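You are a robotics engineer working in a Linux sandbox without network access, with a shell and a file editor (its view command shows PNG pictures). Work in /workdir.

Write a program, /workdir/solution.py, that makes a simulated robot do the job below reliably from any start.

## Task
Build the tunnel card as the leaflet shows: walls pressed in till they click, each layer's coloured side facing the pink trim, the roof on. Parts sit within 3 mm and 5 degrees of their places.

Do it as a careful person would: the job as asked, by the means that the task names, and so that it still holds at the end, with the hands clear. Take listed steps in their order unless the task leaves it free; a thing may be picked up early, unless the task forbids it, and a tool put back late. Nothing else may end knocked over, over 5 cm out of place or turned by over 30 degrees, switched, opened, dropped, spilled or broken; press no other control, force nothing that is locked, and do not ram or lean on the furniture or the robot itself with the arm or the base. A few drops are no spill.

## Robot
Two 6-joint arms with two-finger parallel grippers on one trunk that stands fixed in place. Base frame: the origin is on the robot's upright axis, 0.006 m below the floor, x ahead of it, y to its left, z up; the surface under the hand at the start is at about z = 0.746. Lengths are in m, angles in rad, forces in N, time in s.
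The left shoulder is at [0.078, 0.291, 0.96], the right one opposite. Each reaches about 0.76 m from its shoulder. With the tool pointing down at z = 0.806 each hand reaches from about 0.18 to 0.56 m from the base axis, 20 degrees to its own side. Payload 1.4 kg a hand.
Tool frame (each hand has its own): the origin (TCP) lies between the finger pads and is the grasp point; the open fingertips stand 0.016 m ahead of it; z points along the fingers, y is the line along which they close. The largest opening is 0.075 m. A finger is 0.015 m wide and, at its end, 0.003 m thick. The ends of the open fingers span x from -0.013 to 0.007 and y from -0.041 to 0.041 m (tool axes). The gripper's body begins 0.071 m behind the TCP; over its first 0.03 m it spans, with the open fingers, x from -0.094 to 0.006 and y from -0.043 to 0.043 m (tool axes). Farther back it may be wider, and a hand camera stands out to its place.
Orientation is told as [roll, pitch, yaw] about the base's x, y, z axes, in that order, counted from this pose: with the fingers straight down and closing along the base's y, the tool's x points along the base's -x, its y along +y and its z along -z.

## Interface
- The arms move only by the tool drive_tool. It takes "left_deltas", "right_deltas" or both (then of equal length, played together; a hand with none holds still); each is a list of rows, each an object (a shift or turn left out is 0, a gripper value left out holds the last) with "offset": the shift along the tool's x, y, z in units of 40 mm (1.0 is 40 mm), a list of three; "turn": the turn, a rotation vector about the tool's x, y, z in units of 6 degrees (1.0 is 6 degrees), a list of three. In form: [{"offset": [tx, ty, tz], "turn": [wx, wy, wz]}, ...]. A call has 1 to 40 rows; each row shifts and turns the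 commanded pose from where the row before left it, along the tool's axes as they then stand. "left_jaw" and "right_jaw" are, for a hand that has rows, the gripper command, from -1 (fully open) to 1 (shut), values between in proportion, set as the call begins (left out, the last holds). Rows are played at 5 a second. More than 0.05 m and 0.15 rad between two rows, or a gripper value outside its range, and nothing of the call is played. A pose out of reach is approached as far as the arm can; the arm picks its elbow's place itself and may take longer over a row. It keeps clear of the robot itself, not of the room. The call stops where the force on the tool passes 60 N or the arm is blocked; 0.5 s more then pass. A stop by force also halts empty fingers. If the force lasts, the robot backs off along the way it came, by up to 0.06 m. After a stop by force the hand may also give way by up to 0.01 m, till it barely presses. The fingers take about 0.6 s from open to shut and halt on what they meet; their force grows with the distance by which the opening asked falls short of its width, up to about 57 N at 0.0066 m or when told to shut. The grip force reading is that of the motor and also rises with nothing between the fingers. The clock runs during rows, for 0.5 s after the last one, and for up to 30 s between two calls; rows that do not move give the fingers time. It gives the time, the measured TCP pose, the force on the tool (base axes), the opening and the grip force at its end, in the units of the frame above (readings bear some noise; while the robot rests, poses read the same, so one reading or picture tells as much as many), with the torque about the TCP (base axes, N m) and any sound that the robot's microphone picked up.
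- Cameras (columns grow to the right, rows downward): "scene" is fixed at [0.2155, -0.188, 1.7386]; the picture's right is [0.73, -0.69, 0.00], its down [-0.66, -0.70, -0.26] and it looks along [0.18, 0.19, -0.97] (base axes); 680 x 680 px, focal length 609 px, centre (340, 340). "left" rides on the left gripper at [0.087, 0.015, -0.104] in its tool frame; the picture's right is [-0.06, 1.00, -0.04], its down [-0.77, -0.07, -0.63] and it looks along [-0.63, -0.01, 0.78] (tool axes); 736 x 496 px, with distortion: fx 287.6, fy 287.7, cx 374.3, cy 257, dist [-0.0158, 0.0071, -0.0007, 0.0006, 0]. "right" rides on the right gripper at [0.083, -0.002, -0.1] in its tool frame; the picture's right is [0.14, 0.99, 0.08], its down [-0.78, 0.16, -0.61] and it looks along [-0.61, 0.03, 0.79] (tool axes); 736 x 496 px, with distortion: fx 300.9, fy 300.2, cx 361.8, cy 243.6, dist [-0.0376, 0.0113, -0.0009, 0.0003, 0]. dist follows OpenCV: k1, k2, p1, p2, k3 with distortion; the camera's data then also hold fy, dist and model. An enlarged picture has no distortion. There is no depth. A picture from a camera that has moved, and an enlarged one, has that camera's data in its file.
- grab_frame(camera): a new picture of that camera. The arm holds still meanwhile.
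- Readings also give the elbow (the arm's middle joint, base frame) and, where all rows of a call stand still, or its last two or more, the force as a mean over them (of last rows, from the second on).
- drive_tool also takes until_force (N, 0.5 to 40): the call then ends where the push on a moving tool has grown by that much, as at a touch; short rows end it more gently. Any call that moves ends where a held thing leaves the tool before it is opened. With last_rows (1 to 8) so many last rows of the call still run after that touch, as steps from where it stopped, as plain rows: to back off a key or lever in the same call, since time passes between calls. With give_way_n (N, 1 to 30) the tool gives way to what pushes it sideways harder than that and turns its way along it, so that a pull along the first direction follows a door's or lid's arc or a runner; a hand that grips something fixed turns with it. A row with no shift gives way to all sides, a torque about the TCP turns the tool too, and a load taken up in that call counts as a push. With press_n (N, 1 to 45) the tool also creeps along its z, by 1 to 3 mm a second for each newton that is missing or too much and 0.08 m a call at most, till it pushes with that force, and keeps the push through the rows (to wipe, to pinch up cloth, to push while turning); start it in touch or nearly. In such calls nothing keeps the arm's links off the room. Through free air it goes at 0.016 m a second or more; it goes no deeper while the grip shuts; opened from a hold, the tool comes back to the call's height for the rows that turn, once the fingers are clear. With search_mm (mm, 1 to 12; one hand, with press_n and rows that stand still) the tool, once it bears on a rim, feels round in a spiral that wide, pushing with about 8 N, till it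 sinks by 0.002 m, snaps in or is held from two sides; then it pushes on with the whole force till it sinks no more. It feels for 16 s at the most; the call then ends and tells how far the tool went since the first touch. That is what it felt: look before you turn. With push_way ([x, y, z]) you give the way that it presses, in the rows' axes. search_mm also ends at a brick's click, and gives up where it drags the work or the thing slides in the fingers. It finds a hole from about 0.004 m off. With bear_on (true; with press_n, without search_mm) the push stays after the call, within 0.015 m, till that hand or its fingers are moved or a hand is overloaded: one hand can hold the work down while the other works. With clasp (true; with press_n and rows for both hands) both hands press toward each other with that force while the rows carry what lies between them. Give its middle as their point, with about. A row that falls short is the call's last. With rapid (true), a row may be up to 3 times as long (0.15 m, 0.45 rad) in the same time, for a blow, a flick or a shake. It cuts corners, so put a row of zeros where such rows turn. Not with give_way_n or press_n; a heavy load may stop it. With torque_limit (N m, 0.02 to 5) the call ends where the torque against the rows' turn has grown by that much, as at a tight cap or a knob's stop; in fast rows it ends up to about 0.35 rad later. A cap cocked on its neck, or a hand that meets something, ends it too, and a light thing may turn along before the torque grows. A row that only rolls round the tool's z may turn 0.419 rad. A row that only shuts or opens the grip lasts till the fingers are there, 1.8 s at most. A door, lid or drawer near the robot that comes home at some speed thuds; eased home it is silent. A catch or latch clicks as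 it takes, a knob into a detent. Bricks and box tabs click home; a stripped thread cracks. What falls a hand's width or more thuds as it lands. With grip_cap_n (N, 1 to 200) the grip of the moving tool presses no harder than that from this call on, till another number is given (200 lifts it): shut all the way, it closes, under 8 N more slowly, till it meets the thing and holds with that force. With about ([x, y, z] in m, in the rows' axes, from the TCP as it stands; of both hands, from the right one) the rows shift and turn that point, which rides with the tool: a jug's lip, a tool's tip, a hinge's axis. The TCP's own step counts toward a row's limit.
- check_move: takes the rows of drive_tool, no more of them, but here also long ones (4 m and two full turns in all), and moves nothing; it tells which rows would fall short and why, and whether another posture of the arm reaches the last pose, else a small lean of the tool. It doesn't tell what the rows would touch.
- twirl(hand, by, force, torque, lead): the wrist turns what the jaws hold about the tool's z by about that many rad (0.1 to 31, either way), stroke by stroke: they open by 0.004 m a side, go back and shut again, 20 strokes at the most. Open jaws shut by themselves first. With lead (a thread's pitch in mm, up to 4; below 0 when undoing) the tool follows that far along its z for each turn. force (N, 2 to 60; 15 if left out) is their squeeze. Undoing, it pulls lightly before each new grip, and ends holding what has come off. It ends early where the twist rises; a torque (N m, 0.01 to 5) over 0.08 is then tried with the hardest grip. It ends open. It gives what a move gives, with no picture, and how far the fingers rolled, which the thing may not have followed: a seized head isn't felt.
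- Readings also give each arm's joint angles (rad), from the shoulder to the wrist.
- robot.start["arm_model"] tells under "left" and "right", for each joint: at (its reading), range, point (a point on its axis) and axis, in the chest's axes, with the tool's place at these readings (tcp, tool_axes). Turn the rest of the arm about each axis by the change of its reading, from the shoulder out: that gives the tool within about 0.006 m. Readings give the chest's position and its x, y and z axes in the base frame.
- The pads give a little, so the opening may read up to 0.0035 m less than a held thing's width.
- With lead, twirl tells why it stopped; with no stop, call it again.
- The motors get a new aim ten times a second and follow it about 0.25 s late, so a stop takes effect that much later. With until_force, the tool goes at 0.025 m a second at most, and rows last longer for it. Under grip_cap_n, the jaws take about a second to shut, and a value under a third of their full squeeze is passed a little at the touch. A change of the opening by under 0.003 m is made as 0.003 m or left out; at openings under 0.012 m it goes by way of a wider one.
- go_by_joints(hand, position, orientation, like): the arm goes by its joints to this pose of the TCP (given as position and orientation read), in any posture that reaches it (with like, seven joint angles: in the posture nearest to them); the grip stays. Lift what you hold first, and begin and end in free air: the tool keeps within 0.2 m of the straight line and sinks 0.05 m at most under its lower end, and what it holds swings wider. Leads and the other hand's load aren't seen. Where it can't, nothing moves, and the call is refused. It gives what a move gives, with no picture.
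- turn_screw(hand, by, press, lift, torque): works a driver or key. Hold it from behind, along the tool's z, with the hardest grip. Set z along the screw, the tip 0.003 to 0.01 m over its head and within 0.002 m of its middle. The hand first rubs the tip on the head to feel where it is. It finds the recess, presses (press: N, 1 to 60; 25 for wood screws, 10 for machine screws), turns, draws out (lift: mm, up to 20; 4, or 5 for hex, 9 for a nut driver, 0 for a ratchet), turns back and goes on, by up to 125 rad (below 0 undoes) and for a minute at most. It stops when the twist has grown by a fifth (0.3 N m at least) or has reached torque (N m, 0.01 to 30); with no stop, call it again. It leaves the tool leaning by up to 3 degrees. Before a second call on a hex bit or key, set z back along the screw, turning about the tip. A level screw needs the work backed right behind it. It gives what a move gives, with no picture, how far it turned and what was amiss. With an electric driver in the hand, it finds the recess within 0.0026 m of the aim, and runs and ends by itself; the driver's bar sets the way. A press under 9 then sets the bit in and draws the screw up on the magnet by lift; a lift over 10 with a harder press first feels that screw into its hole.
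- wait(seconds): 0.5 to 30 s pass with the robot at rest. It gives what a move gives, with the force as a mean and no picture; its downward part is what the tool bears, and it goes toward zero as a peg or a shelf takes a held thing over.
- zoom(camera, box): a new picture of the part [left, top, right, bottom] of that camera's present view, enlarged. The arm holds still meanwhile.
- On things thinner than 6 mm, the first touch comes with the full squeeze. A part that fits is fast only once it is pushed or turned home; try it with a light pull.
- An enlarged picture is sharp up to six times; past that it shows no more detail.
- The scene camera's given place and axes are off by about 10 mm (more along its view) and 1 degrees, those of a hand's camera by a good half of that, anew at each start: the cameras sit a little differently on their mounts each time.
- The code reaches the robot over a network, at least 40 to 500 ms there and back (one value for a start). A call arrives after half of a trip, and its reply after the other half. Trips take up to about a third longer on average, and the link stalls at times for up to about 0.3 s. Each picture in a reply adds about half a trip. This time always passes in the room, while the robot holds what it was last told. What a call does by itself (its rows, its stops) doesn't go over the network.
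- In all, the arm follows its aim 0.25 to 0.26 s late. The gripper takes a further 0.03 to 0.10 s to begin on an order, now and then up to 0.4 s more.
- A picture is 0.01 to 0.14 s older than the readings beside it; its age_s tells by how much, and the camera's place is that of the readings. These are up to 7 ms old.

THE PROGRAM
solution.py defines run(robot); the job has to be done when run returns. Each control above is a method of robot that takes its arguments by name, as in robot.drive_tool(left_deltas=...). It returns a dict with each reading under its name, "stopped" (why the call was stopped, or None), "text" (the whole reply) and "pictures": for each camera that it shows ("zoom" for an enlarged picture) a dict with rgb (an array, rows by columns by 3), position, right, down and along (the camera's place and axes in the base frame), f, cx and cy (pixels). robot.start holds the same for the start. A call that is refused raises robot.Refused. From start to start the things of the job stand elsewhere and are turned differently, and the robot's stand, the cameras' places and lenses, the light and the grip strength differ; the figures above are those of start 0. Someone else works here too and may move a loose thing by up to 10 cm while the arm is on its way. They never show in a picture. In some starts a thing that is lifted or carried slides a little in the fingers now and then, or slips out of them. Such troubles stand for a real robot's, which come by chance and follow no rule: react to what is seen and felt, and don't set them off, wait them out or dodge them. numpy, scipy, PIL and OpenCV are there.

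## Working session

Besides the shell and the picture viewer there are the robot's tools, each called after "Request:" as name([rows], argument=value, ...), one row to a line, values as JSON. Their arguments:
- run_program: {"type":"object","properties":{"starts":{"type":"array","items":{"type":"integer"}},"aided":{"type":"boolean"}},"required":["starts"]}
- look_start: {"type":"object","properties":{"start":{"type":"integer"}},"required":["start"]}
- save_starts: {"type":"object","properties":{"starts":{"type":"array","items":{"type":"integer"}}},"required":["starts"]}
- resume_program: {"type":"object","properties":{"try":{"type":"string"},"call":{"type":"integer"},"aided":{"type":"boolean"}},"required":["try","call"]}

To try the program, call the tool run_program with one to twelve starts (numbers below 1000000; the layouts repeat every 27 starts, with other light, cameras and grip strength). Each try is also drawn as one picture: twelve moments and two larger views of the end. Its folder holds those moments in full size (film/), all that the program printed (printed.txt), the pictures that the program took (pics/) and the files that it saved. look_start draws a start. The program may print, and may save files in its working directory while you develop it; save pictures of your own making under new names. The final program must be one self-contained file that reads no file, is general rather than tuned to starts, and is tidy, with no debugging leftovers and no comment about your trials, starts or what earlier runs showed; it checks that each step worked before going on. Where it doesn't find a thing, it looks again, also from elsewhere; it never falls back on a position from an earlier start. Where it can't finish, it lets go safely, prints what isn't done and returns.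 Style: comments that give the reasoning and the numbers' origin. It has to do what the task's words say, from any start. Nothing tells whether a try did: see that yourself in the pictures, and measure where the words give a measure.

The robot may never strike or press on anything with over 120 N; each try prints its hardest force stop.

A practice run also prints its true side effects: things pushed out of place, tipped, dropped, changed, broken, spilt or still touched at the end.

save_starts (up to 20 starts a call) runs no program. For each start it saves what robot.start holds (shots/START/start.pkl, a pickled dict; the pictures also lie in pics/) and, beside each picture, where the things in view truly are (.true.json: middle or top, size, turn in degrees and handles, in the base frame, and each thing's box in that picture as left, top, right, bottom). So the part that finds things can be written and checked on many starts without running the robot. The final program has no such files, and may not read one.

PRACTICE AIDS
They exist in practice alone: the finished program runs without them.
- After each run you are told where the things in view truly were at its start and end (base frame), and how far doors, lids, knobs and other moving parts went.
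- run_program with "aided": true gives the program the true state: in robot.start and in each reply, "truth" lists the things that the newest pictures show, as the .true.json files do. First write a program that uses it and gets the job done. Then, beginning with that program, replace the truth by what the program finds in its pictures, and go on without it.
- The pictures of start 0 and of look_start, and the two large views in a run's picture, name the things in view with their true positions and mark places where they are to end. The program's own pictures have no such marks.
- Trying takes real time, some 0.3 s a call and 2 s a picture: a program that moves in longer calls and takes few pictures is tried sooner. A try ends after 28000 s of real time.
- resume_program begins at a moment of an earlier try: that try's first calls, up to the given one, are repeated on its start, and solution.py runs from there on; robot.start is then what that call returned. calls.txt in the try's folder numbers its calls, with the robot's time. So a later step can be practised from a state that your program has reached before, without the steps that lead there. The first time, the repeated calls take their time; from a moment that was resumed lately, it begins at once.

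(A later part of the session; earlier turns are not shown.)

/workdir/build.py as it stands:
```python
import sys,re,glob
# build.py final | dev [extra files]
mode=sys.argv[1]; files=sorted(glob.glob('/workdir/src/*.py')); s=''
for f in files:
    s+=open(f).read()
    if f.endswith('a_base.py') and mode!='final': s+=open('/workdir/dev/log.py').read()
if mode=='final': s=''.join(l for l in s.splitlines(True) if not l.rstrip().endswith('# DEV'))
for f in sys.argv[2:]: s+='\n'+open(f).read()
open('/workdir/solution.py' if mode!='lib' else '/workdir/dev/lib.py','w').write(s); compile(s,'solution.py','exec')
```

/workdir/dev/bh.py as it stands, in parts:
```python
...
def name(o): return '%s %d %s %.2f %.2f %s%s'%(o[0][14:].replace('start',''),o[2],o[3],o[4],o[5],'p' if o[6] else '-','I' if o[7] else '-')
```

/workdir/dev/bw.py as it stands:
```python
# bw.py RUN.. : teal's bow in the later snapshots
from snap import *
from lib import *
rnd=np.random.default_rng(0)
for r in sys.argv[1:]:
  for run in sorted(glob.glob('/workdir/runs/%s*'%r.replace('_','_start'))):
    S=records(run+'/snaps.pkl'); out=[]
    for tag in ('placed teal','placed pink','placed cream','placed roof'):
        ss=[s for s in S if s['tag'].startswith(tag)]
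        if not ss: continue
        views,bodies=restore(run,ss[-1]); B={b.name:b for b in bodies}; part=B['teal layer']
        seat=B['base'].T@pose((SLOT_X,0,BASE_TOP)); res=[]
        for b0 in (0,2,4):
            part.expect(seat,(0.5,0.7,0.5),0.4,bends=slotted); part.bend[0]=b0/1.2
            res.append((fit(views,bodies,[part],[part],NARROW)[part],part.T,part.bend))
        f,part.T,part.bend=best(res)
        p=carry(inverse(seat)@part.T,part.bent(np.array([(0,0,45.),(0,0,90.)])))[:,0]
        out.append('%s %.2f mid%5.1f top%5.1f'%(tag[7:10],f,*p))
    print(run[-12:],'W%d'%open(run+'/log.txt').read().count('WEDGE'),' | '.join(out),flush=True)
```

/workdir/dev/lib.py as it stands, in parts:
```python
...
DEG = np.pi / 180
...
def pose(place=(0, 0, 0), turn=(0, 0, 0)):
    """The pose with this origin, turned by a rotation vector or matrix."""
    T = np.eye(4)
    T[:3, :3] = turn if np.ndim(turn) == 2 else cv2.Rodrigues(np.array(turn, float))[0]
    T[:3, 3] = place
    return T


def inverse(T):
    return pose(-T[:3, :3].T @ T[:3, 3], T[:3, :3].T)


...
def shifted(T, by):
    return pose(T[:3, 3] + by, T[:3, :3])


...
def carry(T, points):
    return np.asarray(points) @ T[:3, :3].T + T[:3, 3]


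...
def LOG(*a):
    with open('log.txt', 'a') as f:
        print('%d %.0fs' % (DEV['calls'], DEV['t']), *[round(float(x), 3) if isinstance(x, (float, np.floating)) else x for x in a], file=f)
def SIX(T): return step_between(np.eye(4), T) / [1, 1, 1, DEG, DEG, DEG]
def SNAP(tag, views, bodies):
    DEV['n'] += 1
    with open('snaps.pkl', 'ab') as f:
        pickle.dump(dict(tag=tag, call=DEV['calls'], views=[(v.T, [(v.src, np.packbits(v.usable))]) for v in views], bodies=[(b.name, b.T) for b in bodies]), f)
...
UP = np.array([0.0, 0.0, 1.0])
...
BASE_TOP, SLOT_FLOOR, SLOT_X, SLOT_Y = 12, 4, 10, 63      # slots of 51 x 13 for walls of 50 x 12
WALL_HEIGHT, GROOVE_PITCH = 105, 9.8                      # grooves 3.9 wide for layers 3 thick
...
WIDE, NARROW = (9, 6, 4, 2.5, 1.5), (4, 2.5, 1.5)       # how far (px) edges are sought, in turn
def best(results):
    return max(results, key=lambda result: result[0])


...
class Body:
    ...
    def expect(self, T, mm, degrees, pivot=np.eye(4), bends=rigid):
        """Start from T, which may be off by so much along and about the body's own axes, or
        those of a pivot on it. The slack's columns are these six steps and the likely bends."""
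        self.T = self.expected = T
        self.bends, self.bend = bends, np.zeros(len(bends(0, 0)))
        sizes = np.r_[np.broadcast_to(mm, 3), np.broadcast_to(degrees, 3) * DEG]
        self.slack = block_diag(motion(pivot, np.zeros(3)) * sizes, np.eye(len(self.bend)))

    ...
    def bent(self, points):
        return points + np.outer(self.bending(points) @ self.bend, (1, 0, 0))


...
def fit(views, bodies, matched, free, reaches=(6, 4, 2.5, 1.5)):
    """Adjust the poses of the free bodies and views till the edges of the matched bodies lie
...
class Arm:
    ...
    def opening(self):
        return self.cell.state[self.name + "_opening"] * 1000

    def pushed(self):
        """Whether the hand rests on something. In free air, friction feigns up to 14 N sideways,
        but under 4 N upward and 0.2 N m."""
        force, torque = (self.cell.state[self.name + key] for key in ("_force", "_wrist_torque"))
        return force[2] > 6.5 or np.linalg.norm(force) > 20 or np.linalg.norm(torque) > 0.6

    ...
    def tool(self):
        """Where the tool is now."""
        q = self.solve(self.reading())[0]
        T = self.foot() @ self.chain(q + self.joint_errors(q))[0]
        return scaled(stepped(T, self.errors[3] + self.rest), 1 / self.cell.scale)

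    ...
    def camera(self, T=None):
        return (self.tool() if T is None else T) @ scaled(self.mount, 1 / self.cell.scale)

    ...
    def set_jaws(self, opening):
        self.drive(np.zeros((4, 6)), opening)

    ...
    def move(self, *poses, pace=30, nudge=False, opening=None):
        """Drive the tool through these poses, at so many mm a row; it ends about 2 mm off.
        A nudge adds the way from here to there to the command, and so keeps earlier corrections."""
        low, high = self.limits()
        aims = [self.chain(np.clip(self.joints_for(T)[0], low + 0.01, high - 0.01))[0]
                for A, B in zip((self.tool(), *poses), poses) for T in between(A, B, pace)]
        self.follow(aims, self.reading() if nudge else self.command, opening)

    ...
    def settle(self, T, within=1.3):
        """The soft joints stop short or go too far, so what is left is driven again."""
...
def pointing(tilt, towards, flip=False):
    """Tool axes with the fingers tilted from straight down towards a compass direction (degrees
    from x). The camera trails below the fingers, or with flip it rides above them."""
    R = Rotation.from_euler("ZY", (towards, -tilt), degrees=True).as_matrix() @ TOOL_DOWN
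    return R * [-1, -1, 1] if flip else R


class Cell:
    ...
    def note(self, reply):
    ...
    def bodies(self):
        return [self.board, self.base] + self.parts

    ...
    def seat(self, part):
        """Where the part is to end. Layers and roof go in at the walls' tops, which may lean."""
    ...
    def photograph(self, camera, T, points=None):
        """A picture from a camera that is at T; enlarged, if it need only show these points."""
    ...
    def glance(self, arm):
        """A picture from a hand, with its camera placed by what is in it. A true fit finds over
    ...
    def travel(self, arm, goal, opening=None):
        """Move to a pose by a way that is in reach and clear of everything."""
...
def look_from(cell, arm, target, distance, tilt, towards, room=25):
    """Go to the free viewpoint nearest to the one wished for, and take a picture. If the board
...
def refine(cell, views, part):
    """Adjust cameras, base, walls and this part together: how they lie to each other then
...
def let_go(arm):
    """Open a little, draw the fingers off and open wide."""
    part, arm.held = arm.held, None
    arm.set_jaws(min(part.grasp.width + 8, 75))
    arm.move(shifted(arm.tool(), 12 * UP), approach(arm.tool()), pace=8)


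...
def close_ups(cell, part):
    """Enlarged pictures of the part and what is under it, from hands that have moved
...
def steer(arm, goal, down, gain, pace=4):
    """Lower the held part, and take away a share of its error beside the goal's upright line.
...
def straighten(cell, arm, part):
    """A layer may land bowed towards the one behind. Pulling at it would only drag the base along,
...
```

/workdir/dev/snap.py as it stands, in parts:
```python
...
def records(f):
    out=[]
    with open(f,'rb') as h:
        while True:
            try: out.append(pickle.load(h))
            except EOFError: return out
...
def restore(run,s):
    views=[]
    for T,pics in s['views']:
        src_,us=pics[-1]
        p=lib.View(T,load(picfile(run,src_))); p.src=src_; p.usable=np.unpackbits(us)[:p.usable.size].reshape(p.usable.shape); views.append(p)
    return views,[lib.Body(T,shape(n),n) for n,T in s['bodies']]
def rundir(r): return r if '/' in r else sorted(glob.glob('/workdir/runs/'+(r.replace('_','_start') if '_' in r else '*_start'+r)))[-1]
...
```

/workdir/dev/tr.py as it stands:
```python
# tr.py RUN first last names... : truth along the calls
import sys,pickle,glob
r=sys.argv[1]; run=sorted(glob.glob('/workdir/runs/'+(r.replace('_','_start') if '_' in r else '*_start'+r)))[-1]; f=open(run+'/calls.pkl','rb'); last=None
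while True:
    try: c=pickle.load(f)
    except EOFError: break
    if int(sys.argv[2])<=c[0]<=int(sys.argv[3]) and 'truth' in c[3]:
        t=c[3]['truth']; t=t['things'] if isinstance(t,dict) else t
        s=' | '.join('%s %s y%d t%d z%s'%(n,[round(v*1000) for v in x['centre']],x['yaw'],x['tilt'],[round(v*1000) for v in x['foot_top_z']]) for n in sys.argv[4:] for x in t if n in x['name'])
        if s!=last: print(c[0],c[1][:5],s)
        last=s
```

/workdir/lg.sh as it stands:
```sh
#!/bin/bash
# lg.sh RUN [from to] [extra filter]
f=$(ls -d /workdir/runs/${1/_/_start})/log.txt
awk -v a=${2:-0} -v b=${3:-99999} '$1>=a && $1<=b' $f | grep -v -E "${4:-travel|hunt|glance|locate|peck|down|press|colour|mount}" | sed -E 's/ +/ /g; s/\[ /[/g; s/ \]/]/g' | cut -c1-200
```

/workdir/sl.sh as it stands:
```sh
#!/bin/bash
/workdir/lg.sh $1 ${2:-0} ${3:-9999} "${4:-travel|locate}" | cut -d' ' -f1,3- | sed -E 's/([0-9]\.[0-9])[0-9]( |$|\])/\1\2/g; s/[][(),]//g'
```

```bash
cd /workdir/dev && cat resume.py xh.py x1.py; cat x3.py | head -40
```

```text
# resume.py RUN CALL exp.py : solution.py = dev build + state before call CALL+1 + exp.py's trial(cell)
from snap import *
import base64,zlib,truth
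run=rundir(sys.argv[1]); call=int(sys.argv[2]); s=dict(records(run+'/states.pkl'))[call]
pics={c:load(run+'/pics/000_%s.png'%c) for c in ('left','right','scene')}
for d in pics.values(): d['rgb']=d['rgb']*0
blob=base64.b64encode(zlib.compress(pickle.dumps((s,pics,truth.start(0)['arm_model'])))).decode()
open('/tmp/res.py','w').write(open(sys.argv[3]).read()+'''
def run(robot):
    import base64, zlib
    s, pics, model = pickle.loads(zlib.decompress(base64.b64decode("%s")))
    robot = Spy(robot); robot.start = dict(robot.start, pictures=pics, arm_model=model); DEV['calls'] = %d
    cell = DEV['cell'] = Cell(robot); RESTORE(cell, s)
    try: trial(cell)
    except Exception: LOG(traceback.format_exc()); print(traceback.format_exc()[-300:])
'''%(blob,call))
subprocess.run(['python3','/workdir/build.py','dev','/tmp/res.py'])
def tz(cell, part):
    t = cell.state.get('truth', []); t = t['things'] if isinstance(t, dict) else t
    return [([round(v * 1000) for v in x['centre']], x['tilt']) for x in t if part.name[:4] in x['name'] and 'layer' in x['name']]
def trial(cell):
    cell.popped = True
    for i in range(4):
        install(cell, [p for p in cell.parts if not p.placed][0])
_push = push_on_top
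def push_on_top(*a):
    DEV['p'] = DEV.get('p', 0) + 1; assert DEV['p'] < 5
    _push(*a)
def nudge(arm,shifts,**o):
    R=arm.tool()[:3,:3]
    return arm.drive([{'offset':(R.T@np.array(s,float)/40).tolist()} for s in shifts],**o)
def run(robot):
    robot=Spy(robot); cell=Cell(robot); arm=cell.arms[0]; out={}
    arm.move(pose((0,60,230),pointing(35,-90)))
    def rec(tag): out.setdefault(tag,[]).append(np.r_[arm.reading()[:3,3],1000*np.delete(cell.state['left_joint angles'],2)])
    for i in range(20): nudge(arm,[(0,0,0)]); rec('zero')
    for i in range(12): nudge(arm,[(0,0,0.01)]); rec('tiny')
    for i in range(12):
        nudge(arm,[(0,0,-5)]); rec('d1'); nudge(arm,[(0,0,5)]); rec('u1')
    for i in range(12):
        nudge(arm,[(0,0,-1)]*5); rec('d5'); nudge(arm,[(0,0,1)]*5); rec('u5')
    for i in range(10):
        nudge(arm,[(0,0,-8)]); rec('a'); nudge(arm,[(0,0,-2)]); rec('b'); nudge(arm,[(0,0,10)]); rec('c')
    for i in range(20): nudge(arm,[(0,0,-1)]); rec('ramp')
    for i in range(20): nudge(arm,[(0.3,0,0)]); rec('rampx')
    for i in range(5): cell.note(robot.wait(seconds=0.5)); rec('wait')
    pickle.dump(out,open('out.pkl','wb'))
```

```bash
cd /workdir/dev && export OMP_NUM_THREADS=1 && cat > xm.py <<'E'
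def measure(cell, part, tag):
    for arm in cell.arms: cell.glance(arm)
    part.T = cell.seat(part); views = list(close_ups(cell, part).values()); res = []
    for b0 in (0, 2, 4):
        part.expect(cell.seat(part), (0.5, 0.7, 0.5), 0.4, bends=slotted); part.bend[0] = b0 / 1.2
        res.append((fit(views, cell.bodies(), [part], [part], NARROW)[part], part.T, part.bend))
    f, part.T, part.bend = best(res); f = refine(cell, views, part)
    p = carry(inverse(cell.base.T @ part.place) @ part.T, part.bent(np.array([(0, 0, 0.), (0, 0, 45.), (0, 0, 90.)])))[:, 0]
    w = [carry(inverse(cell.base.T) @ x.T, [10 * UP, WALL_HEIGHT * UP]) for x in cell.parts[:2]]
    LOG('M', tag, f, 'bow', p, 'pose', SIX(inverse(cell.base.T @ part.place) @ part.T), 'gap', (w[0] - w[1])[:, 1], 'wx', w[0][1, 0], w[1][1, 0], tz(cell, part))
    SNAP('m ' + tag, views, cell.bodies())
def tz(cell, part):
    t = cell.state.get('truth', []); t = t['things'] if isinstance(t, dict) else t
    return [([round(v * 1000) for v in x['centre']], x['tilt']) for x in t if part.name[:4] in x['name'] and 'layer' in x['name']]
E
cat xm.py > x1.py; cat >> x1.py <<'E'
def trial(cell):
    part = cell.parts[4]; arm = part.arm
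    for i in range(5):
        measure(cell, part, 'w%d' % i); cell.note(cell.robot.wait(seconds=20))
    measure(cell, part, 'w5')
    for k in range(2):
        straighten(cell, arm, part)
        for i in range(4):
            measure(cell, part, 's%d' % i); cell.note(cell.robot.wait(seconds=20))
E
python3 resume.py 065_127 203 x1.py
```

```text
(no output)
```

Request:
resume_program(try="runs/065_start127", call=203, aided=true)

```text
start 127: the program ran to its end; ended at 704 s after 84 calls; force stops 0; side effects: none; picture: runs/066_start127/film.png
truly, at the start (base frame, m): orange sky layer middle [0.376, -0.235, 0.788], turned -85.0 degrees; purple hill layer middle [0.51, 0.158, 0.78], turned -85.0 degrees; teal tree layer middle [0.337, 0.143, 0.783], turned -85.0 degrees; pink tulip layer middle [0.46, -0.227, 0.786], turned -85.0 degrees; cream window layer middle [0.42, 0.15, 0.789], turned -85.0 degrees; tunnel card roof middle [0.552, -0.249, 0.757], turned -62.0 degrees; white grooved wall middle [0.43, 0.276, 0.795], turned 95.0 degrees; white grooved wall middle [0.426, -0.355, 0.795], turned 95.0 degrees; tunnel card base middle [0.44, -0.039, 0.749], turned -85.0 degrees; blue project board middle [0.438, -0.039, 0.748], turned -85.0 degrees
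truly, at the end (base frame, m): orange sky layer middle [0.462, -0.036, 0.8], turned -83.0 degrees; purple hill layer middle [0.453, -0.037, 0.792], turned -83.0 degrees; teal tree layer middle [0.444, -0.038, 0.795], turned -83.0 degrees; pink tulip layer middle [0.46, -0.227, 0.786], turned -85.0 degrees; cream window layer middle [0.42, 0.15, 0.789], turned -85.0 degrees; tunnel card roof middle [0.552, -0.249, 0.757], turned -62.0 degrees; white grooved wall middle [0.435, 0.024, 0.799], turned 97.0 degrees; white grooved wall middle [0.451, -0.1, 0.799], turned 97.0 degrees; tunnel card base middle [0.435, -0.039, 0.749], turned -83.0 degrees; blue project board middle [0.438, -0.039, 0.748], turned -85.0 degrees; tunnel card leaflet middle [0.714, 0.107, 0.868], turned -86.0 degrees
```

```bash
cd /workdir && grep -E " M |STROKE|WEDGE|TEXT" runs/066_start127/log.txt | tr -s ' ' | cut -c1-220
```

```text
207 0s M w0 0.874 bow [2.15 2.03 2.63] pose [ 0.24 0.09 0.3 -0.22 -0.06 0.06] gap [126.04 126.06] wx 10.056 10.131 [([449, -38, 795], 1)]
212 369s M w1 0.889 bow [2.15 2.04 2.64] pose [ 0.3 0.13 0.32 -0.19 -0.09 0.09] gap [126.04 126.06] wx 10.056 10.136 [([449, -38, 795], 1)]
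217 392s M w2 0.884 bow [2.16 2.04 2.63] pose [ 0.31 -0. 0.31 -0.21 -0.09 0.06] gap [126.02 126.04] wx 10.065 10.123 [([449, -38, 795], 1)]
222 415s M w3 0.893 bow [2.18 2.07 2.64] pose [ 0.29 0.03 0.32 -0.21 -0.09 0.08] gap [126.03 126.04] wx 10.072 10.132 [([449, -38, 795], 1)]
227 438s M w4 0.877 bow [2.16 2.05 2.64] pose [ 0.3 -0.01 0.31 -0.21 -0.09 0.06] gap [126.05 126.05] wx 10.071 10.135 [([449, -38, 795], 1)]
232 461s M w5 0.885 bow [2.16 2.06 2.63] pose [ 0.31 -0.05 0.32 -0.22 -0.08 0.04] gap [126.08 126.09] wx 10.063 10.118 [([449, -38, 795], 1)]
238 471s STROKE (5 36 113|t30 to90) 19.6 [0.31 0.38 2.45] [0.2, 0.3, 3.0]
239 474s WEDGE [ 5.08 1.97 -2.47] [5.0, 2.7, 0.2]
244 478s M s0 0.786 bow [4.55 4.76 4.83] pose [ 1.76 0.01 0.77 -0. -0.17 -0.94] gap [125.32 125.57] wx 10.963 10.345 [([448, -38, 795], 1)]
249 518s M s1 0.78 bow [4.86 4.98 5.21] pose [ 1.34 -0.17 0.39 -0.26 -0.24 -0.6 ] gap [126.17 126.23] wx 10.165 10.256 [([448, -38, 795], 1)]
254 541s M s2 0.849 bow [4.79 4.73 5.18] pose [ 0.53 0.16 0.54 -0.24 -0.34 0.18] gap [126.17 126.13] wx 10.177 10.163 [([448, -38, 795], 1)]
259 564s M s3 0.819 bow [4.79 4.68 5.16] pose [ 0.42 0.02 0.55 -0.17 -0.29 0.12] gap [126.13 126.1 ] wx 10.169 10.136 [([448, -38, 795], 1)]
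265 594s STROKE (2 36 113|t30 to91) 19.6 [ 0.21 -0.73 1.2 ] [0.0, 1.1, 1.8]
266 597s WEDGE [ 3.75 4.56 -1.87] [5.1, 3.4, 0.4]
271 600s M s0 0.798 bow [3.63 3.91 3.84] pose [ 1.86 -0.04 0.77 -0.08 -0.21 -0.75] gap [125.43 125.77] wx 10.772 10.326 [([444, -38, 795], 1)]
276 634s M s1 0.875 bow [3.88 3.89 4.14] pose [ 0.97 -0.38 0.43 -0.28 -0.51 -0.11] gap [126.18 126.24] wx 10.161 10.233 [([444, -38, 795], 1)]
281 658s M s2 0.871 bow [3.81 3.78 4.14] pose [ 0.44 -0.1 0.53 -0.22 -0.34 0.21] gap [126.19 126.14] wx 10.18 10.159 [([444, -38, 795], 1)]
286 681s M s3 0.856 bow [3.78 3.69 4.09] pose [ 0.36 -0.06 0.61 -0.22 -0.33 0.21] gap [126.21 126.11] wx 10.182 10.142 [([444, -38, 795], 1)]
```

```bash
cd /workdir/dev && export OMP_NUM_THREADS=1 && cat >> xm.py <<'E'
def ends(cell, arm, part, tag):
    back = arm.tool(); views = []
    look_from(cell, arm, carry(cell.seat(part), (0, 0, 90)), 190, 15, -70 * arm.side, 12)
    for y in (58, -58):
        zone = carry(cell.seat(part), list(product((-12, 24), (y - 8, y + 8), (90, 97))))
        views.append(cell.photograph(arm.name, arm.camera(), zone))
    SNAP('ends ' + tag, views, cell.bodies()); cell.travel(arm, back)
E
cat xm.py > x1.py; cat >> x1.py <<'E'
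def trial(cell):
    part = cell.parts[4]; arm = part.arm
    measure(cell, part, 'w'); ends(cell, arm, part, 'a'); measure(cell, part, 'w')
    T = cell.seat(part) @ shifted(pose((0, 0, 0), pointing(20, -90 * arm.side)) @ pose((-5, 0, -16.5)), (0.5, 0, 90 - 9))
    cell.travel(arm, shifted(T, 25 * UP), 8); cell.glance(arm); arm.move(shifted(T, 12 * UP), pace=5); arm.settle(shifted(T, 12 * UP), 0.7)
    arm.move(T, pace=3, nudge=True); LOG('at', SIX(inverse(T) @ arm.tool()), arm.opening())
    arm.move(shifted(T, (2, 0, 0)), pace=3, nudge=True); arm.set_jaws(0); LOG('op', arm.opening())
    measure(cell, part, 'shut')
    for h in (5, 15, 30, 50, 70, 90, 105):
        arm.move(shifted(T, (1, 0, h)), pace=3, nudge=True); LOG('up', h, (arm.tool() - T)[:3, 3], cell.state[arm.name + '_force'], tz(cell, part), tz(cell, cell.parts[3]))
        if h in (15, 50, 105):
            part.T = shifted(cell.seat(part), h * UP); SNAP('up', list(close_ups(cell, part).values()), cell.bodies())
E
python3 resume.py 065_127 203 x1.py
```

```text
(no output)
```

Request:
resume_program(try="runs/065_start127", call=203, aided=true)

```text
start 127: the program ran to its end; ended at 423 s after 40 calls; force stops 0; side effects: tunnel tree is still touched; picture: runs/067_start127/film.png
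truly, at the start (base frame, m): orange sky layer middle [0.376, -0.235, 0.788], turned -85.0 degrees; purple hill layer middle [0.51, 0.158, 0.78], turned -85.0 degrees; teal tree layer middle [0.337, 0.143, 0.783], turned -85.0 degrees; pink tulip layer middle [0.46, -0.227, 0.786], turned -85.0 degrees; cream window layer middle [0.42, 0.15, 0.789], turned -85.0 degrees; tunnel card roof middle [0.552, -0.249, 0.757], turned -62.0 degrees; white grooved wall middle [0.43, 0.276, 0.795], turned 95.0 degrees; white grooved wall middle [0.426, -0.355, 0.795], turned 95.0 degrees; tunnel card base middle [0.44, -0.039, 0.749], turned -85.0 degrees; blue project board middle [0.438, -0.039, 0.748], turned -85.0 degrees
truly, at the end (base frame, m): orange sky layer middle [0.468, -0.037, 0.8], turned -83.0 degrees; purple hill layer middle [0.458, -0.038, 0.792], turned -83.0 degrees; teal tree layer middle [0.451, -0.037, 0.899], turned -85.0 degrees; pink tulip layer middle [0.46, -0.227, 0.786], turned -85.0 degrees; cream window layer middle [0.42, 0.15, 0.789], turned -85.0 degrees; tunnel card roof middle [0.552, -0.249, 0.757], turned -62.0 degrees; white grooved wall middle [0.442, 0.022, 0.799], turned 98.0 degrees; white grooved wall middle [0.457, -0.102, 0.799], turned 97.0 degrees; tunnel card base middle [0.441, -0.041, 0.749], turned -83.0 degrees; blue project board middle [0.438, -0.039, 0.748], turned -85.0 degrees; tunnel card leaflet middle [0.714, 0.107, 0.868], turned -86.0 degrees
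```

```bash
cd /workdir && export OMP_NUM_THREADS=1 && grep -E " M | at | op | up |TEXT" runs/067_start127/log.txt | tr -s ' ' | cut -c1-220; cd dev; python3 snap.py 067_127; python3 snap.py 067_127 1 3 4 6 -raw -s 0.9
```

```text
207 0s M w 0.884 bow [2.17 2.06 2.64] pose [ 0.27 0.02 0.31 -0.2 -0.06 0.07] gap [126.02 126.04] wx 10.062 10.135 [([449, -38, 795], 1)]
216 353s M w 0.933 bow [2.18 2.25 2.63] pose [ 0.32 -0.08 0.29 -0.22 -0.08 0.06] gap [126.03 126.06] wx 10.059 10.128 [([449, -38, 795], 1)]
224 366s at [ 1.13 0.13 -0.07 0.15 0.17 0.25] 7.6
225 367s TEXT ['heard: pop'] None
226 368s TEXT ['heard: snap'] None
226 368s op 2.3
230 368s M shut 0.924 bow [3.43 3.34 3.45] pose [ 0.54 0.4 0.09 -0.44 -0.24 -0.15] gap [126.13 126.22] wx 10.257 9.974 [([450, -37, 795], 0)]
231 372s up 5 [0.35 0.73 2.9 ] [6.6, 5.0, -0.6] [([445, -39, 796], 1)] [([454, -39, 794], 0)]
232 374s up 15 [-0.92 -1.97 12.25] [0.3, 0.7, -3.8] [([446, -42, 804], 7)] [([454, -41, 803], 7)]
235 395s up 30 [ 1.7 -0.35 31.44] [-0.8, -0.3, -2.7] [([452, -41, 826], 1)] [([462, -40, 792], 0)]
236 397s up 50 [ 2.52 0.08 49.97] [-0.5, -0.2, -2.2] [([452, -41, 844], 1)] [([462, -40, 792], 0)]
239 418s up 70 [ 0.95 -0.99 71.52] [-2.6, -1.9, -2.2] [([451, -41, 865], 2)] [([462, -40, 792], 0)]
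240 420s up 90 [ 0.34 1.07 91.16] [-6.0, -4.5, -2.3] [([449, -39, 885], 2)] [([458, -38, 792], 0)]
241 422s up 105 [ 2.51 0.41 105.39] [-2.0, -1.3, 0.0] [([451, -37, 899], 0)] [([458, -38, 792], 0)]
[(0, 'm w', 207), (1, 'ends a', 211), (2, 'm w', 216), (3, 'm shut', 230), (4, 'up', 234), (5, 'up', 238), (6, 'up', 243)]
```

View /workdir/m.png

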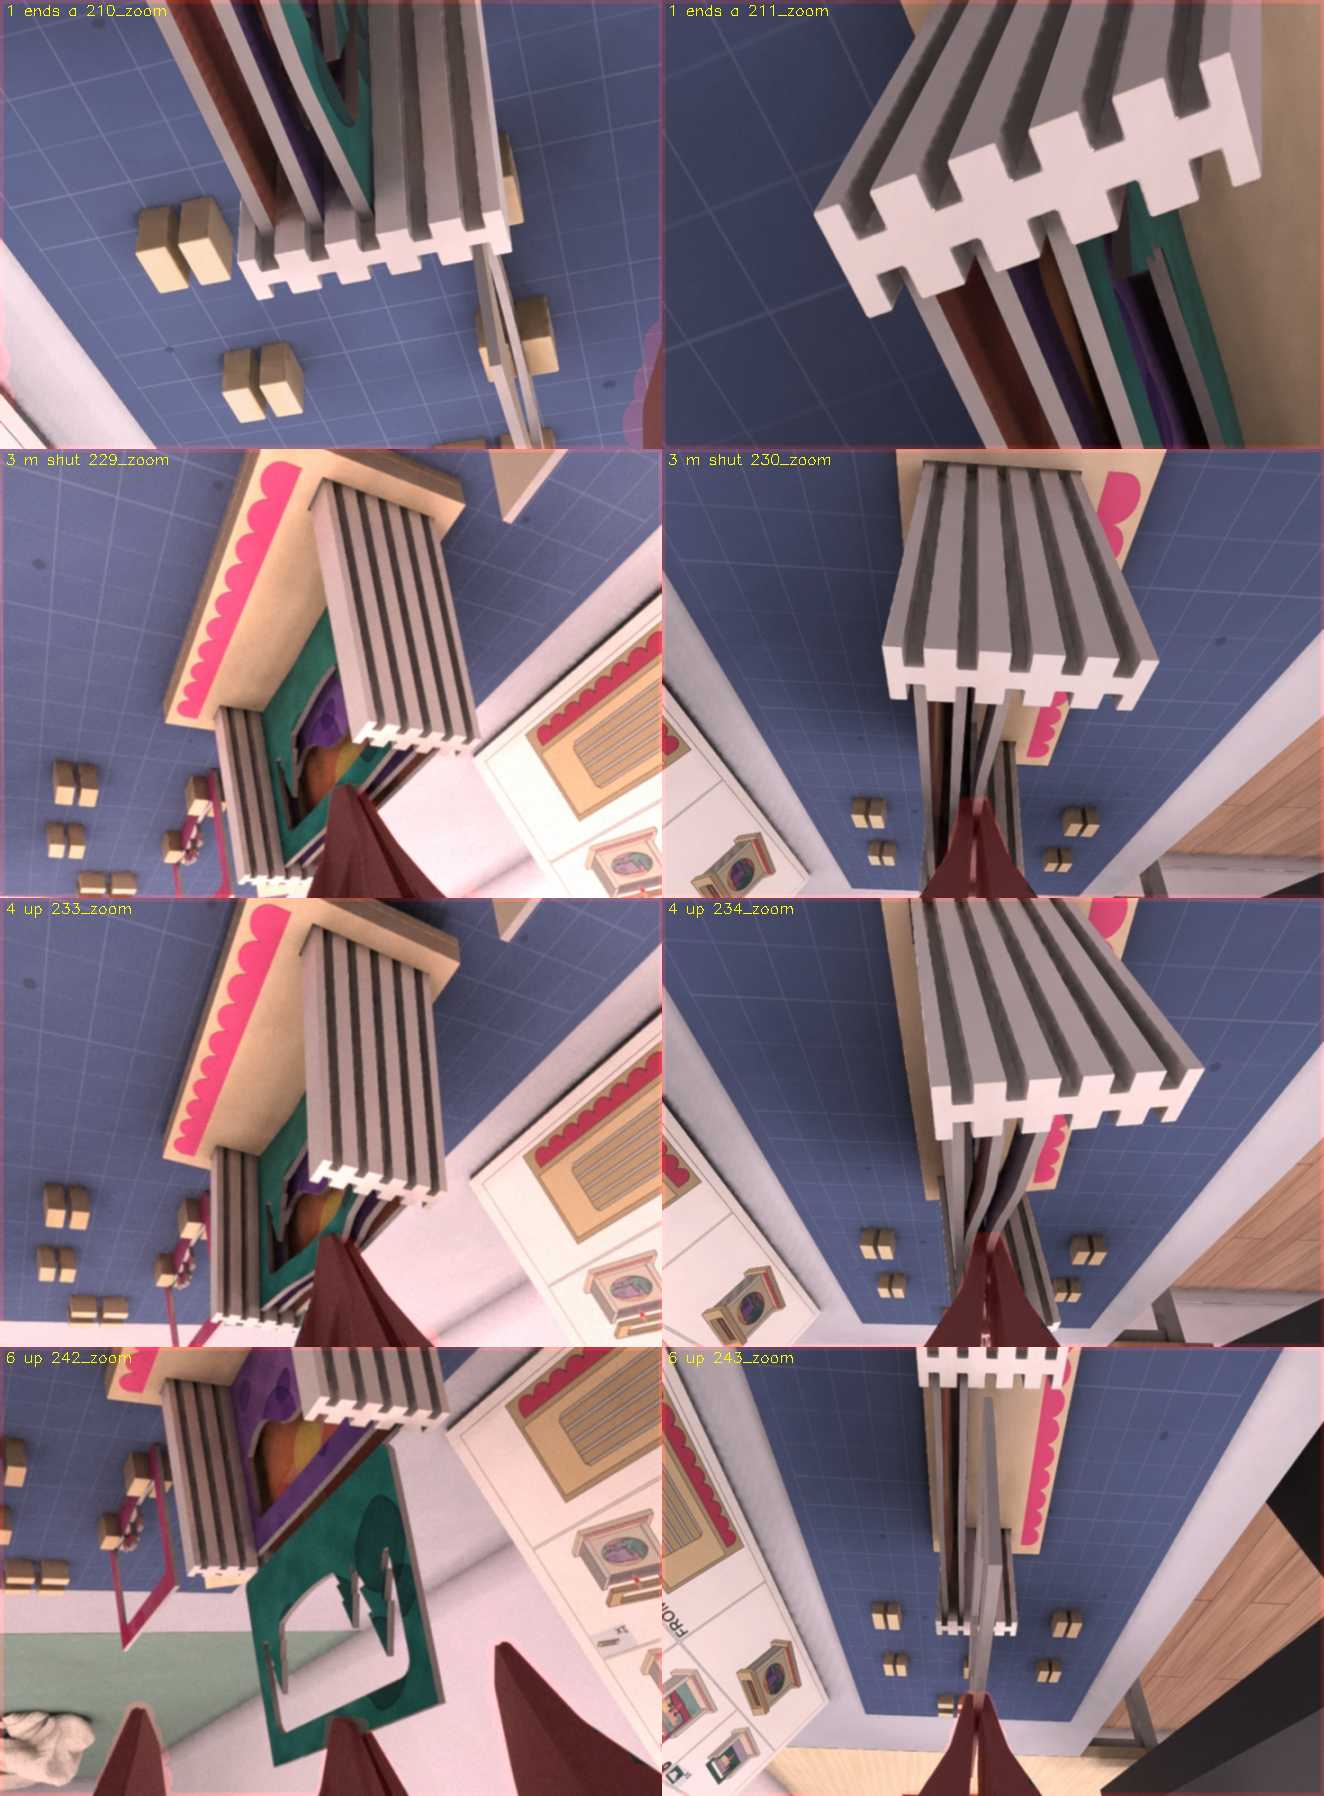

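```bash
cd /workdir/dev && export OMP_NUM_THREADS=1 && cat > bw2.py <<'E'
# bw2.py RUN_S.. : teal's top bow in every later snapshot
from snap import *
from lib import *
for r in sys.argv[1:]:
    run=rundir(r); S=records(run+'/snaps.pkl'); out=[]
    i0=[i for i,s in enumerate(S) if s['tag'].startswith('placed teal')][-1]
    for s in S[i0:]:
        if 'there' in s['tag']: continue
        views,bodies=restore(run,s); B={b.name:b for b in bodies}; part=B['teal layer']
        seat=B['base'].T@pose((SLOT_X,0,BASE_TOP)); res=[]
        for b0 in (0,2,4):
            part.expect(seat,(0.5,0.7,0.5),0.4,bends=slotted); part.bend[0]=b0/1.2
            res.append((fit(views,bodies,[part],[part],NARROW)[part],part.T,part.bend))
        f,part.T,part.bend=best(res)
        p=carry(inverse(seat)@part.T,part.bent(np.array([(0,22,90.),(0,-22,90.)])))
        out.append('%d %s %.2f L%.1f R%.1f z%.1f/%.1f'%(s['call'],s['tag'][0]+s['tag'].split()[1][:2],f,*p[:,0],*(p[:,2]-90)))
    print(r,' | '.join(out),flush=True)
E
python3 bw2.py 062_109 062_115 065_127 065_128; for r in 062_109 062_115 065_128; do cd ..; ./sl.sh $r | grep -E "PRESSED (left|right)|PLACED teal" | cut -c1-100; cd dev; n=$(grep "PLACED teal" ../runs/${r/_/_start}/log.txt | tail -1 | cut -d' ' -f1); python3 tr.py $r $n 500 teal | head -12; done
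```

```text
062_109 221 pte 0.97 L0.1 R-0.2 z0.2/0.2 | 232 wpi 0.93 L0.3 R-0.1 z-0.1/-0.1 | 235 wpi 0.94 L0.3 R0.2 z-0.0/-0.0 | 245 wpi 0.93 L0.4 R0.0 z-0.3/-0.4 | 251 ppi 0.93 L0.1 R-0.3 z0.2/0.1 | 265 ppi 0.91 L0.3 R0.6 z0.5/0.7 | 286 ppi 0.87 L2.4 R2.3 z0.3/0.5 | 298 wcr 0.85 L2.4 R2.4 z0.0/0.1 | 301 wcr 0.87 L2.5 R2.4 z0.3/0.5 | 316 wcr 0.86 L2.5 R2.5 z0.3/0.4 | 322 pcr 0.77 L2.4 R2.4 z0.2/0.5 | 334 wro 0.87 L2.5 R2.4 z-0.1/-0.1 | 337 wro 0.84 L2.7 R2.6 z0.4/0.4 | 346 wro 0.91 L2.6 R2.3 z0.4/0.4 | 355 pro 0.91 L2.9 R2.8 z0.4/0.5
062_115 198 pte 0.95 L0.3 R0.2 z0.2/0.4 | 208 wpi 0.89 L1.6 R1.5 z0.1/0.2 | 211 wpi 0.90 L1.7 R1.8 z0.2/0.3 | 222 wpi 0.88 L1.8 R1.8 z0.2/0.3 | 234 wpi 0.64 L2.2 R2.4 z0.1/0.1 | 238 wpi 0.91 L1.9 R1.8 z0.2/0.3 | 255 wpi 0.67 L1.8 R2.3 z0.1/0.0 | 261 ppi 0.90 L1.9 R1.8 z-0.0/0.2 | 272 wcr 0.72 L1.8 R1.9 z-0.0/-0.0 | 275 wcr 0.87 L1.8 R1.6 z-0.1/-0.0 | 289 wcr 0.81 L1.9 R1.7 z-0.1/-0.0 | 295 pcr 0.85 L1.7 R1.6 z0.1/0.3 | 305 wro 0.87 L1.6 R1.6 z0.0/-0.0 | 308 wro 0.80 L1.8 R1.5 z0.0/0.0 | 315 wro 0.92 L1.8 R1.8 z0.3/0.3 | 324 pro 0.96 L1.7 R1.6 z0.4/0.5
065_127 203 pte 0.87 L2.5 R2.0 z0.3/0.4 | 214 wpi 0.83 L3.8 R3.0 z-0.1/-0.1 | 217 wpi 0.82 L3.6 R2.9 z0.2/0.4 | 230 wpi 0.89 L4.2 R3.5 z0.3/0.6 | 240 wpi 0.84 L4.1 R3.5 z0.5/0.7 | 246 ppi 0.79 L4.2 R3.6 z0.1/0.3 | 256 wcr 0.68 L4.1 R3.8 z-0.1/-0.1 | 259 wcr 0.73 L4.3 R3.9 z0.2/0.3 | 272 wcr 0.66 L4.4 R3.9 z0.2/0.3 | 278 pcr 0.83 L4.2 R3.7 z0.2/0.4 | 290 wro 0.63 L3.8 R3.6 z-0.1/-0.1 | 293 wro 0.55 L1.9 R1.1 z-0.0/-0.0 | 303 wro 0.43 L4.6 R3.9 z-1.4/-1.4 | 312 pro 0.79 L5.3 R4.3 z0.5/0.7
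065_128 260 pte 0.73 L2.6 R2.2 z0.2/0.4 | 271 wpi 0.87 L2.6 R2.5 z0.3/0.3 | 274 wpi 0.87 L3.3 R2.8 z0.2/0.3 | 284 wpi 0.86 L3.5 R3.2 z0.0/0.1 | 290 ppi 0.74 L3.8 R3.2 z0.2/0.5 | 301 wcr 0.87 L3.7 R3.5 z-0.1/-0.1 | 304 wcr 0.82 L4.3 R3.5 z0.2/0.2 | 316 wcr 0.66 L4.0 R3.7 z0.2/0.2 | 322 pcr 0.72 L4.1 R3.4 z0.2/0.4 | 372 wro 0.65 L3.9 R3.6 z-0.1/-0.0 | 375 wro 0.59 L4.1 R3.6 z0.0/0.0 | 382 wro 0.39 L2.3 R1.5 z0.4/0.4 | 391 pro 0.80 L4.7 R4.0 z0.5/0.6
73 PRESSED left wall 18 0.664 1
105 PRESSED right wall 15 0.795 1
221 PLACED teal layer 0.975 0.2 0.0 0.2 -0. -0.2 -0.3 base -0.9 -1.2 -0.2 bow -0.099
221 zoom teal [442, 8, 790] y-93 t0 z[738, 842]
256 drive teal [443, 10, 795] y-94 t3 z[743, 848]
257 drive teal [443, 11, 795] y-94 t3 z[743, 848]
258 drive teal [444, 11, 790] y-93 t0 z[738, 842]
271 drive teal [445, 12, 790] y-94 t0 z[738, 842]
272 drive teal [445, 12, 796] y-95 t2 z[743, 848]
273 drive teal [446, 14, 796] y-96 t3 z[744, 849]
274 drive teal [446, 15, 796] y-96 t2 z[743, 848]
275 drive teal [445, 13, 792] y-95 t0 z[740, 843]
276 drive teal [445, 13, 791] y-95 t0 z[739, 842]
277 drive teal [445, 13, 790] y-95 t0 z[738, 842]
345 zoom teal [446, 13, 790] y-95 t0 z[738, 842]
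50 PRESSED left wall 3 0.358 1
84 PRESSED right wall 9 1.068 1
187 PLACED teal layer 0.943 0.7 -0.0 38.0 0.9 0.0 -0.0 base -0.2 0.2 0.0 bow 0.709
198 PLACED teal layer 0.946 0.3 -0.3 0.2 -0.3 -0.4 0.2 base -0. 1.0 0.3 bow 0.298
198 zoom teal [465, -153, 797] y-92 t0 z[746, 849]
204 drive teal [466, -153, 797] y-92 t0 z[746, 849]
215 drive teal [466, -152, 797] y-92 t0 z[746, 849]
252 drive teal [466, -151, 798] y-92 t1 z[746, 849]
253 drive teal [466, -151, 797] y-92 t0 z[746, 849]
286 drive teal [466, -152, 797] y-92 t0 z[746, 849]
58 PRESSED left wall 24 1.028 1
99 PRESSED right wall 36 3.3 1
260 PLACED teal layer 0.822 1.1 -0.3 0.2 -0.4 -0.4 -0.0 base 0.9 1.0 0.5 bow 2.301
260 zoom teal [499, -55, 806] y-87 t1 z[753, 859]
282 drive teal [500, -55, 806] y-87 t1 z[753, 859]
331 drive teal [498, -55, 806] y-88 t1 z[753, 859]
332 drive teal [495, -55, 806] y-88 t1 z[753, 859]
333 drive teal [489, -56, 806] y-89 t1 z[753, 859]
334 drive teal [474, -56, 806] y-90 t1 z[753, 859]
378 drive teal [475, -56, 806] y-91 t1 z[753, 859]
383 drive teal [474, -57, 806] y-91 t1 z[753, 859]
```

```bash
cd /workdir/dev && export OMP_NUM_THREADS=1 && cat >> xm.py <<'E'
def jolt(cell, arm, part, n=3):
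    back = arm.tool(); T = cell.base.T @ pose((-32, 0, 12), pointing(10, -90 * arm.side)) @ pose((0, 0, -16.5))
    T = pose((-75, 40 * arm.side, 0), pointing(10, -90 * arm.side)) @ pose((0, 0, -16.5))
    cell.travel(arm, shifted(T, 20 * UP), 0)
    for i in range(n):
        arm.move(shifted(T, -4 * UP), shifted(T, (0, 6, -4)), shifted(T, 10 * UP), pace=5)
    cell.travel(arm, back, 20)
E
cat xm.py > x1.py; cat >> x1.py <<'E'
def trial(cell):
    part = cell.parts[4]; arm = part.arm
    for i in range(30):
        off = steer(arm, cell.seat(part), 4, 0.3); LOG('  dn', off / [1, 1, 1, DEG, DEG, DEG], cell.state[arm.name + '_force'], tz(cell, part), tz(cell, cell.parts[3]))
        if off[2] < 26 or arm.pushed(): break
    let_go(arm)
    measure(cell, part, 'drop')
    for i in range(2):
        jolt(cell, arm, part); measure(cell, part, 'jolt')
E
python3 resume.py 065_127 197 x1.py
```

```text
(no output)
```

Request:
resume_program(try="runs/065_start127", call=197, aided=true)

```text
start 127: the program ran to its end; ended at 340 s after 1 calls; force stops 0; side effects: tunnel tree is still touched; picture: runs/068_start127/film.png
truly, at the start (base frame, m): orange sky layer middle [0.376, -0.235, 0.788], turned -85.0 degrees; purple hill layer middle [0.51, 0.158, 0.78], turned -85.0 degrees; teal tree layer middle [0.337, 0.143, 0.783], turned -85.0 degrees; pink tulip layer middle [0.46, -0.227, 0.786], turned -85.0 degrees; cream window layer middle [0.42, 0.15, 0.789], turned -85.0 degrees; tunnel card roof middle [0.552, -0.249, 0.757], turned -62.0 degrees; white grooved wall middle [0.43, 0.276, 0.795], turned 95.0 degrees; white grooved wall middle [0.426, -0.355, 0.795], turned 95.0 degrees; tunnel card base middle [0.44, -0.039,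 0.749], turned -85.0 degrees; blue project board middle [0.438, -0.039, 0.748], turned -85.0 degrees
truly, at the end (base frame, m): orange sky layer middle [0.467, -0.036, 0.8], turned -85.0 degrees; purple hill layer middle [0.458, -0.037, 0.792], turned -85.0 degrees; teal tree layer middle [0.448, -0.038, 0.881], turned -85.0 degrees; pink tulip layer middle [0.46, -0.227, 0.786], turned -85.0 degrees; cream window layer middle [0.42, 0.15, 0.789], turned -85.0 degrees; tunnel card roof middle [0.552, -0.249, 0.757], turned -62.0 degrees; white grooved wall middle [0.442, 0.025, 0.799], turned 95.0 degrees; white grooved wall middle [0.453, -0.101, 0.799], turned 95.0 degrees; tunnel card base middle [0.44, -0.039, 0.749], turned -85.0 degrees; blue project board middle [0.438, -0.039, 0.748], turned -85.0 degrees; tunnel card leaflet middle [0.714, 0.107, 0.868], turned -86.0 degrees

    ~~~~~~~~~~^^^^^
  File "solution.py", line 1424, in check_hold
    if not gripping(arm):
           ~~~~~~~~^^^^^
  File "solution.py", line 1419, in gripping
    width = arm.held.grasp.width * arm.cell.scale
            ^^^^^^^^^^^^^^
AttributeError: 'NoneType' object has no attribute 'grasp'
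```

```bash
cd /workdir && grep -E " M | dn |TEXT|Error" $(ls -d runs/* | tail -1)/log.txt | tr -s ' ' | cut -c1-200
```

```text
AttributeError: 'NoneType' object has no attribute 'grasp'
```

```bash
cd /workdir/dev && export OMP_NUM_THREADS=1 && sed -i 's/part = cell.parts\[4\]; arm = part.arm$/part = cell.parts[4]; arm = part.arm; arm.held = part/' x1.py && python3 resume.py 065_127 197 x1.py
```

```text
(no output)
```

Request:
resume_program(try="runs/065_start127", call=197, aided=true)

```text
start 127: the program ran to its end; ended at 405 s after 41 calls; force stops 0; side effects: none; picture: runs/069_start127/film.png
truly, at the start (base frame, m): orange sky layer middle [0.376, -0.235, 0.788], turned -85.0 degrees; purple hill layer middle [0.51, 0.158, 0.78], turned -85.0 degrees; teal tree layer middle [0.337, 0.143, 0.783], turned -85.0 degrees; pink tulip layer middle [0.46, -0.227, 0.786], turned -85.0 degrees; cream window layer middle [0.42, 0.15, 0.789], turned -85.0 degrees; tunnel card roof middle [0.552, -0.249, 0.757], turned -62.0 degrees; white grooved wall middle [0.43, 0.276, 0.795], turned 95.0 degrees; white grooved wall middle [0.426, -0.355, 0.795], turned 95.0 degrees; tunnel card base middle [0.44, -0.039, 0.749], turned -85.0 degrees; blue project board middle [0.438, -0.039, 0.748], turned -85.0 degrees
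truly, at the end (base frame, m): orange sky layer middle [0.467, -0.036, 0.8], turned -85.0 degrees; purple hill layer middle [0.458, -0.037, 0.792], turned -85.0 degrees; teal tree layer middle [0.448, -0.038, 0.795], turned -85.0 degrees; pink tulip layer middle [0.46, -0.227, 0.786], turned -85.0 degrees; cream window layer middle [0.42, 0.15, 0.789], turned -85.0 degrees; tunnel card roof middle [0.552, -0.249, 0.757], turned -62.0 degrees; white grooved wall middle [0.442, 0.025, 0.799], turned 95.0 degrees; white grooved wall middle [0.453, -0.101, 0.799], turned 95.0 degrees; tunnel card base middle [0.44, -0.039, 0.749], turned -85.0 degrees; blue project board middle [0.438, -0.039, 0.748], turned -85.0 degrees; tunnel card leaflet middle [0.714, 0.107, 0.868], turned -86.0 degrees
```

```bash
cd /workdir && grep -E " M | dn |TEXT|Error" $(ls -d runs/* | tail -1)/log.txt | tr -s ' ' | cut -c1-200
```

```text
198 340s dn [-0.14 -0.74 86.41 -0.04 0.12 0.01] [1.2, -0.1, 1.6] [([448, -38, 881], 0)] [([458, -37, 792], 0)]
199 342s dn [-1.07 -0.47 80.69 -0.04 0.16 0.04] [4.1, 1.3, 1.6] [([447, -38, 875], 1)] [([458, -37, 792], 0)]
200 343s dn [-0.67 -0.03 78.58 0.07 0.11 0.12] [4.4, 1.2, 1.7] [([447, -38, 873], 1)] [([458, -37, 792], 0)]
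201 344s dn [-0.89 0.41 74.67 0.01 0.02 0.17] [0.8, -0.4, 1.6] [([447, -38, 870], 0)] [([458, -37, 792], 0)]
202 346s dn [-0.65 -0.02 70.86 0.02 0.12 0.12] [1.8, 0.2, 2.1] [([447, -38, 866], 0)] [([458, -37, 792], 0)]
203 347s dn [-0.05 -0.85 67.36 -0.04 0.21 0.07] [0.3, 0.6, 1.2] [([448, -38, 862], 0)] [([458, -37, 792], 0)]
204 349s dn [ 0.85 -0.15 63.43 0.02 0.12 0.01] [0.9, -0.1, 1.1] [([448, -37, 858], 0)] [([458, -37, 792], 0)]
205 350s dn [ 0.41 0.37 58.83 -0.16 -0.16 0.1 ] [2.3, 0.5, 1.0] [([448, -38, 853], 0)] [([458, -37, 792], 0)]
206 351s dn [-0.02 -0.36 54.92 -0.05 0.02 -0.23] [-2.0, -1.1, -0.3] [([448, -38, 849], 0)] [([458, -37, 792], 0)]
207 353s dn [-0.17 0.94 51.9 0.01 -0.08 -0.24] [1.2, 0.1, 1.9] [([448, -38, 847], 0)] [([458, -37, 792], 0)]
208 354s dn [ 0.54 -0.1 48.59 -0.05 -0.07 -0.3 ] [0.0, 0.2, 1.4] [([448, -38, 844], 0)] [([458, -37, 792], 0)]
209 356s dn [-0.27 0.83 43.67 0.06 -0.08 -0.24] [-1.2, -1.3, 1.6] [([448, -38, 839], 0)] [([458, -37, 792], 0)]
210 357s dn [ 0.03 -0.53 40.59 -0.1 -0.07 -0.01] [-4.2, -1.6, 0.0] [([448, -38, 835], 0)] [([458, -37, 792], 0)]
211 358s dn [-0.32 -0.59 36.28 -0.16 0.12 0.01] [0.2, 0.9, 2.5] [([448, -38, 831], 0)] [([458, -37, 792], 0)]
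212 360s dn [ 0.19 0.18 31.16 -0.16 0.03 0.06] [-0.4, 0.0, 1.7] [([448, -38, 826], 0)] [([458, -37, 792], 0)]
213 361s dn [ 0.96 -0.19 27.15 -0.16 0.03 0.06] [-0.1, -0.6, 1.9] [([448, -38, 822], 0)] [([458, -37, 792], 0)]
214 362s dn [ 1.01 -0.89 21.64 -0.16 0.03 -0.06] [4.8, 2.2, 0.9] [([448, -38, 816], 0)] [([458, -37, 792], 0)]
220 366s M drop 0.874 bow [ 1.05 -0.95 0.22] pose [-0.37 0.11 0.29 -0.12 -0.36 0.21] gap [126.19 126.13] wx 10.007 10.092 [([448, -38, 795], 0)]
229 385s M jolt 0.916 bow [ 1.08 -0.35 0.31] pose [-0.03 0.02 0.27 -0.12 -0.3 0.16] gap [126.16 126.06] wx 10.012 10.113 [([448, -38, 795], 0)]
238 403s M jolt 0.948 bow [1.2 0.54 0.36] pose [ 0.11 -0.22 0.15 -0.02 -0.3 0.16] gap [126.22 126.15] wx 9.976 10.081 [([448, -38, 795], 0)]
```

```bash
cd /workdir && ls -d runs/04[0-7]*; for r in runs/04[2-5]*; do echo == $r; cut -d' ' -f3- $r/log.txt | awk '{print $1}' | sort | uniq -c | tr -s ' \n' ' '; echo; done 2>/dev/null | cut -c1-260
```

```text
runs/040_start26
runs/041_start26
runs/042_start26
runs/043_start26
runs/044_start26
runs/045_start26
runs/046_start24
runs/047_start54
runs/047_start62
runs/047_start65
runs/047_start66
runs/047_start68
runs/047_start70
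runs/047_start72
runs/047_start74
runs/047_start75
runs/047_start76
runs/047_start78
runs/047_start80
== runs/042_start26
 1 0.08 1 6.39 1 PLACED 1 PROFILE 2 glance 21 locate 1 scan 
== runs/043_start26
 1 -1.79 1 0.03 15 PASS 1 PLACED 1 PROFILE 2 glance 21 locate 1 scan 
== runs/044_start26
 1 0.01 1 0.37 24 PASS 1 PLACED 1 PROFILE 2 glance 117 locate 1 scan 24 watch 
== runs/045_start26
 3 BOW 1 PINCH 3 PLACED 1 PRESSED 1 STROKE 7 glance 84 locate 2 press 6 scan 3 travel 
```

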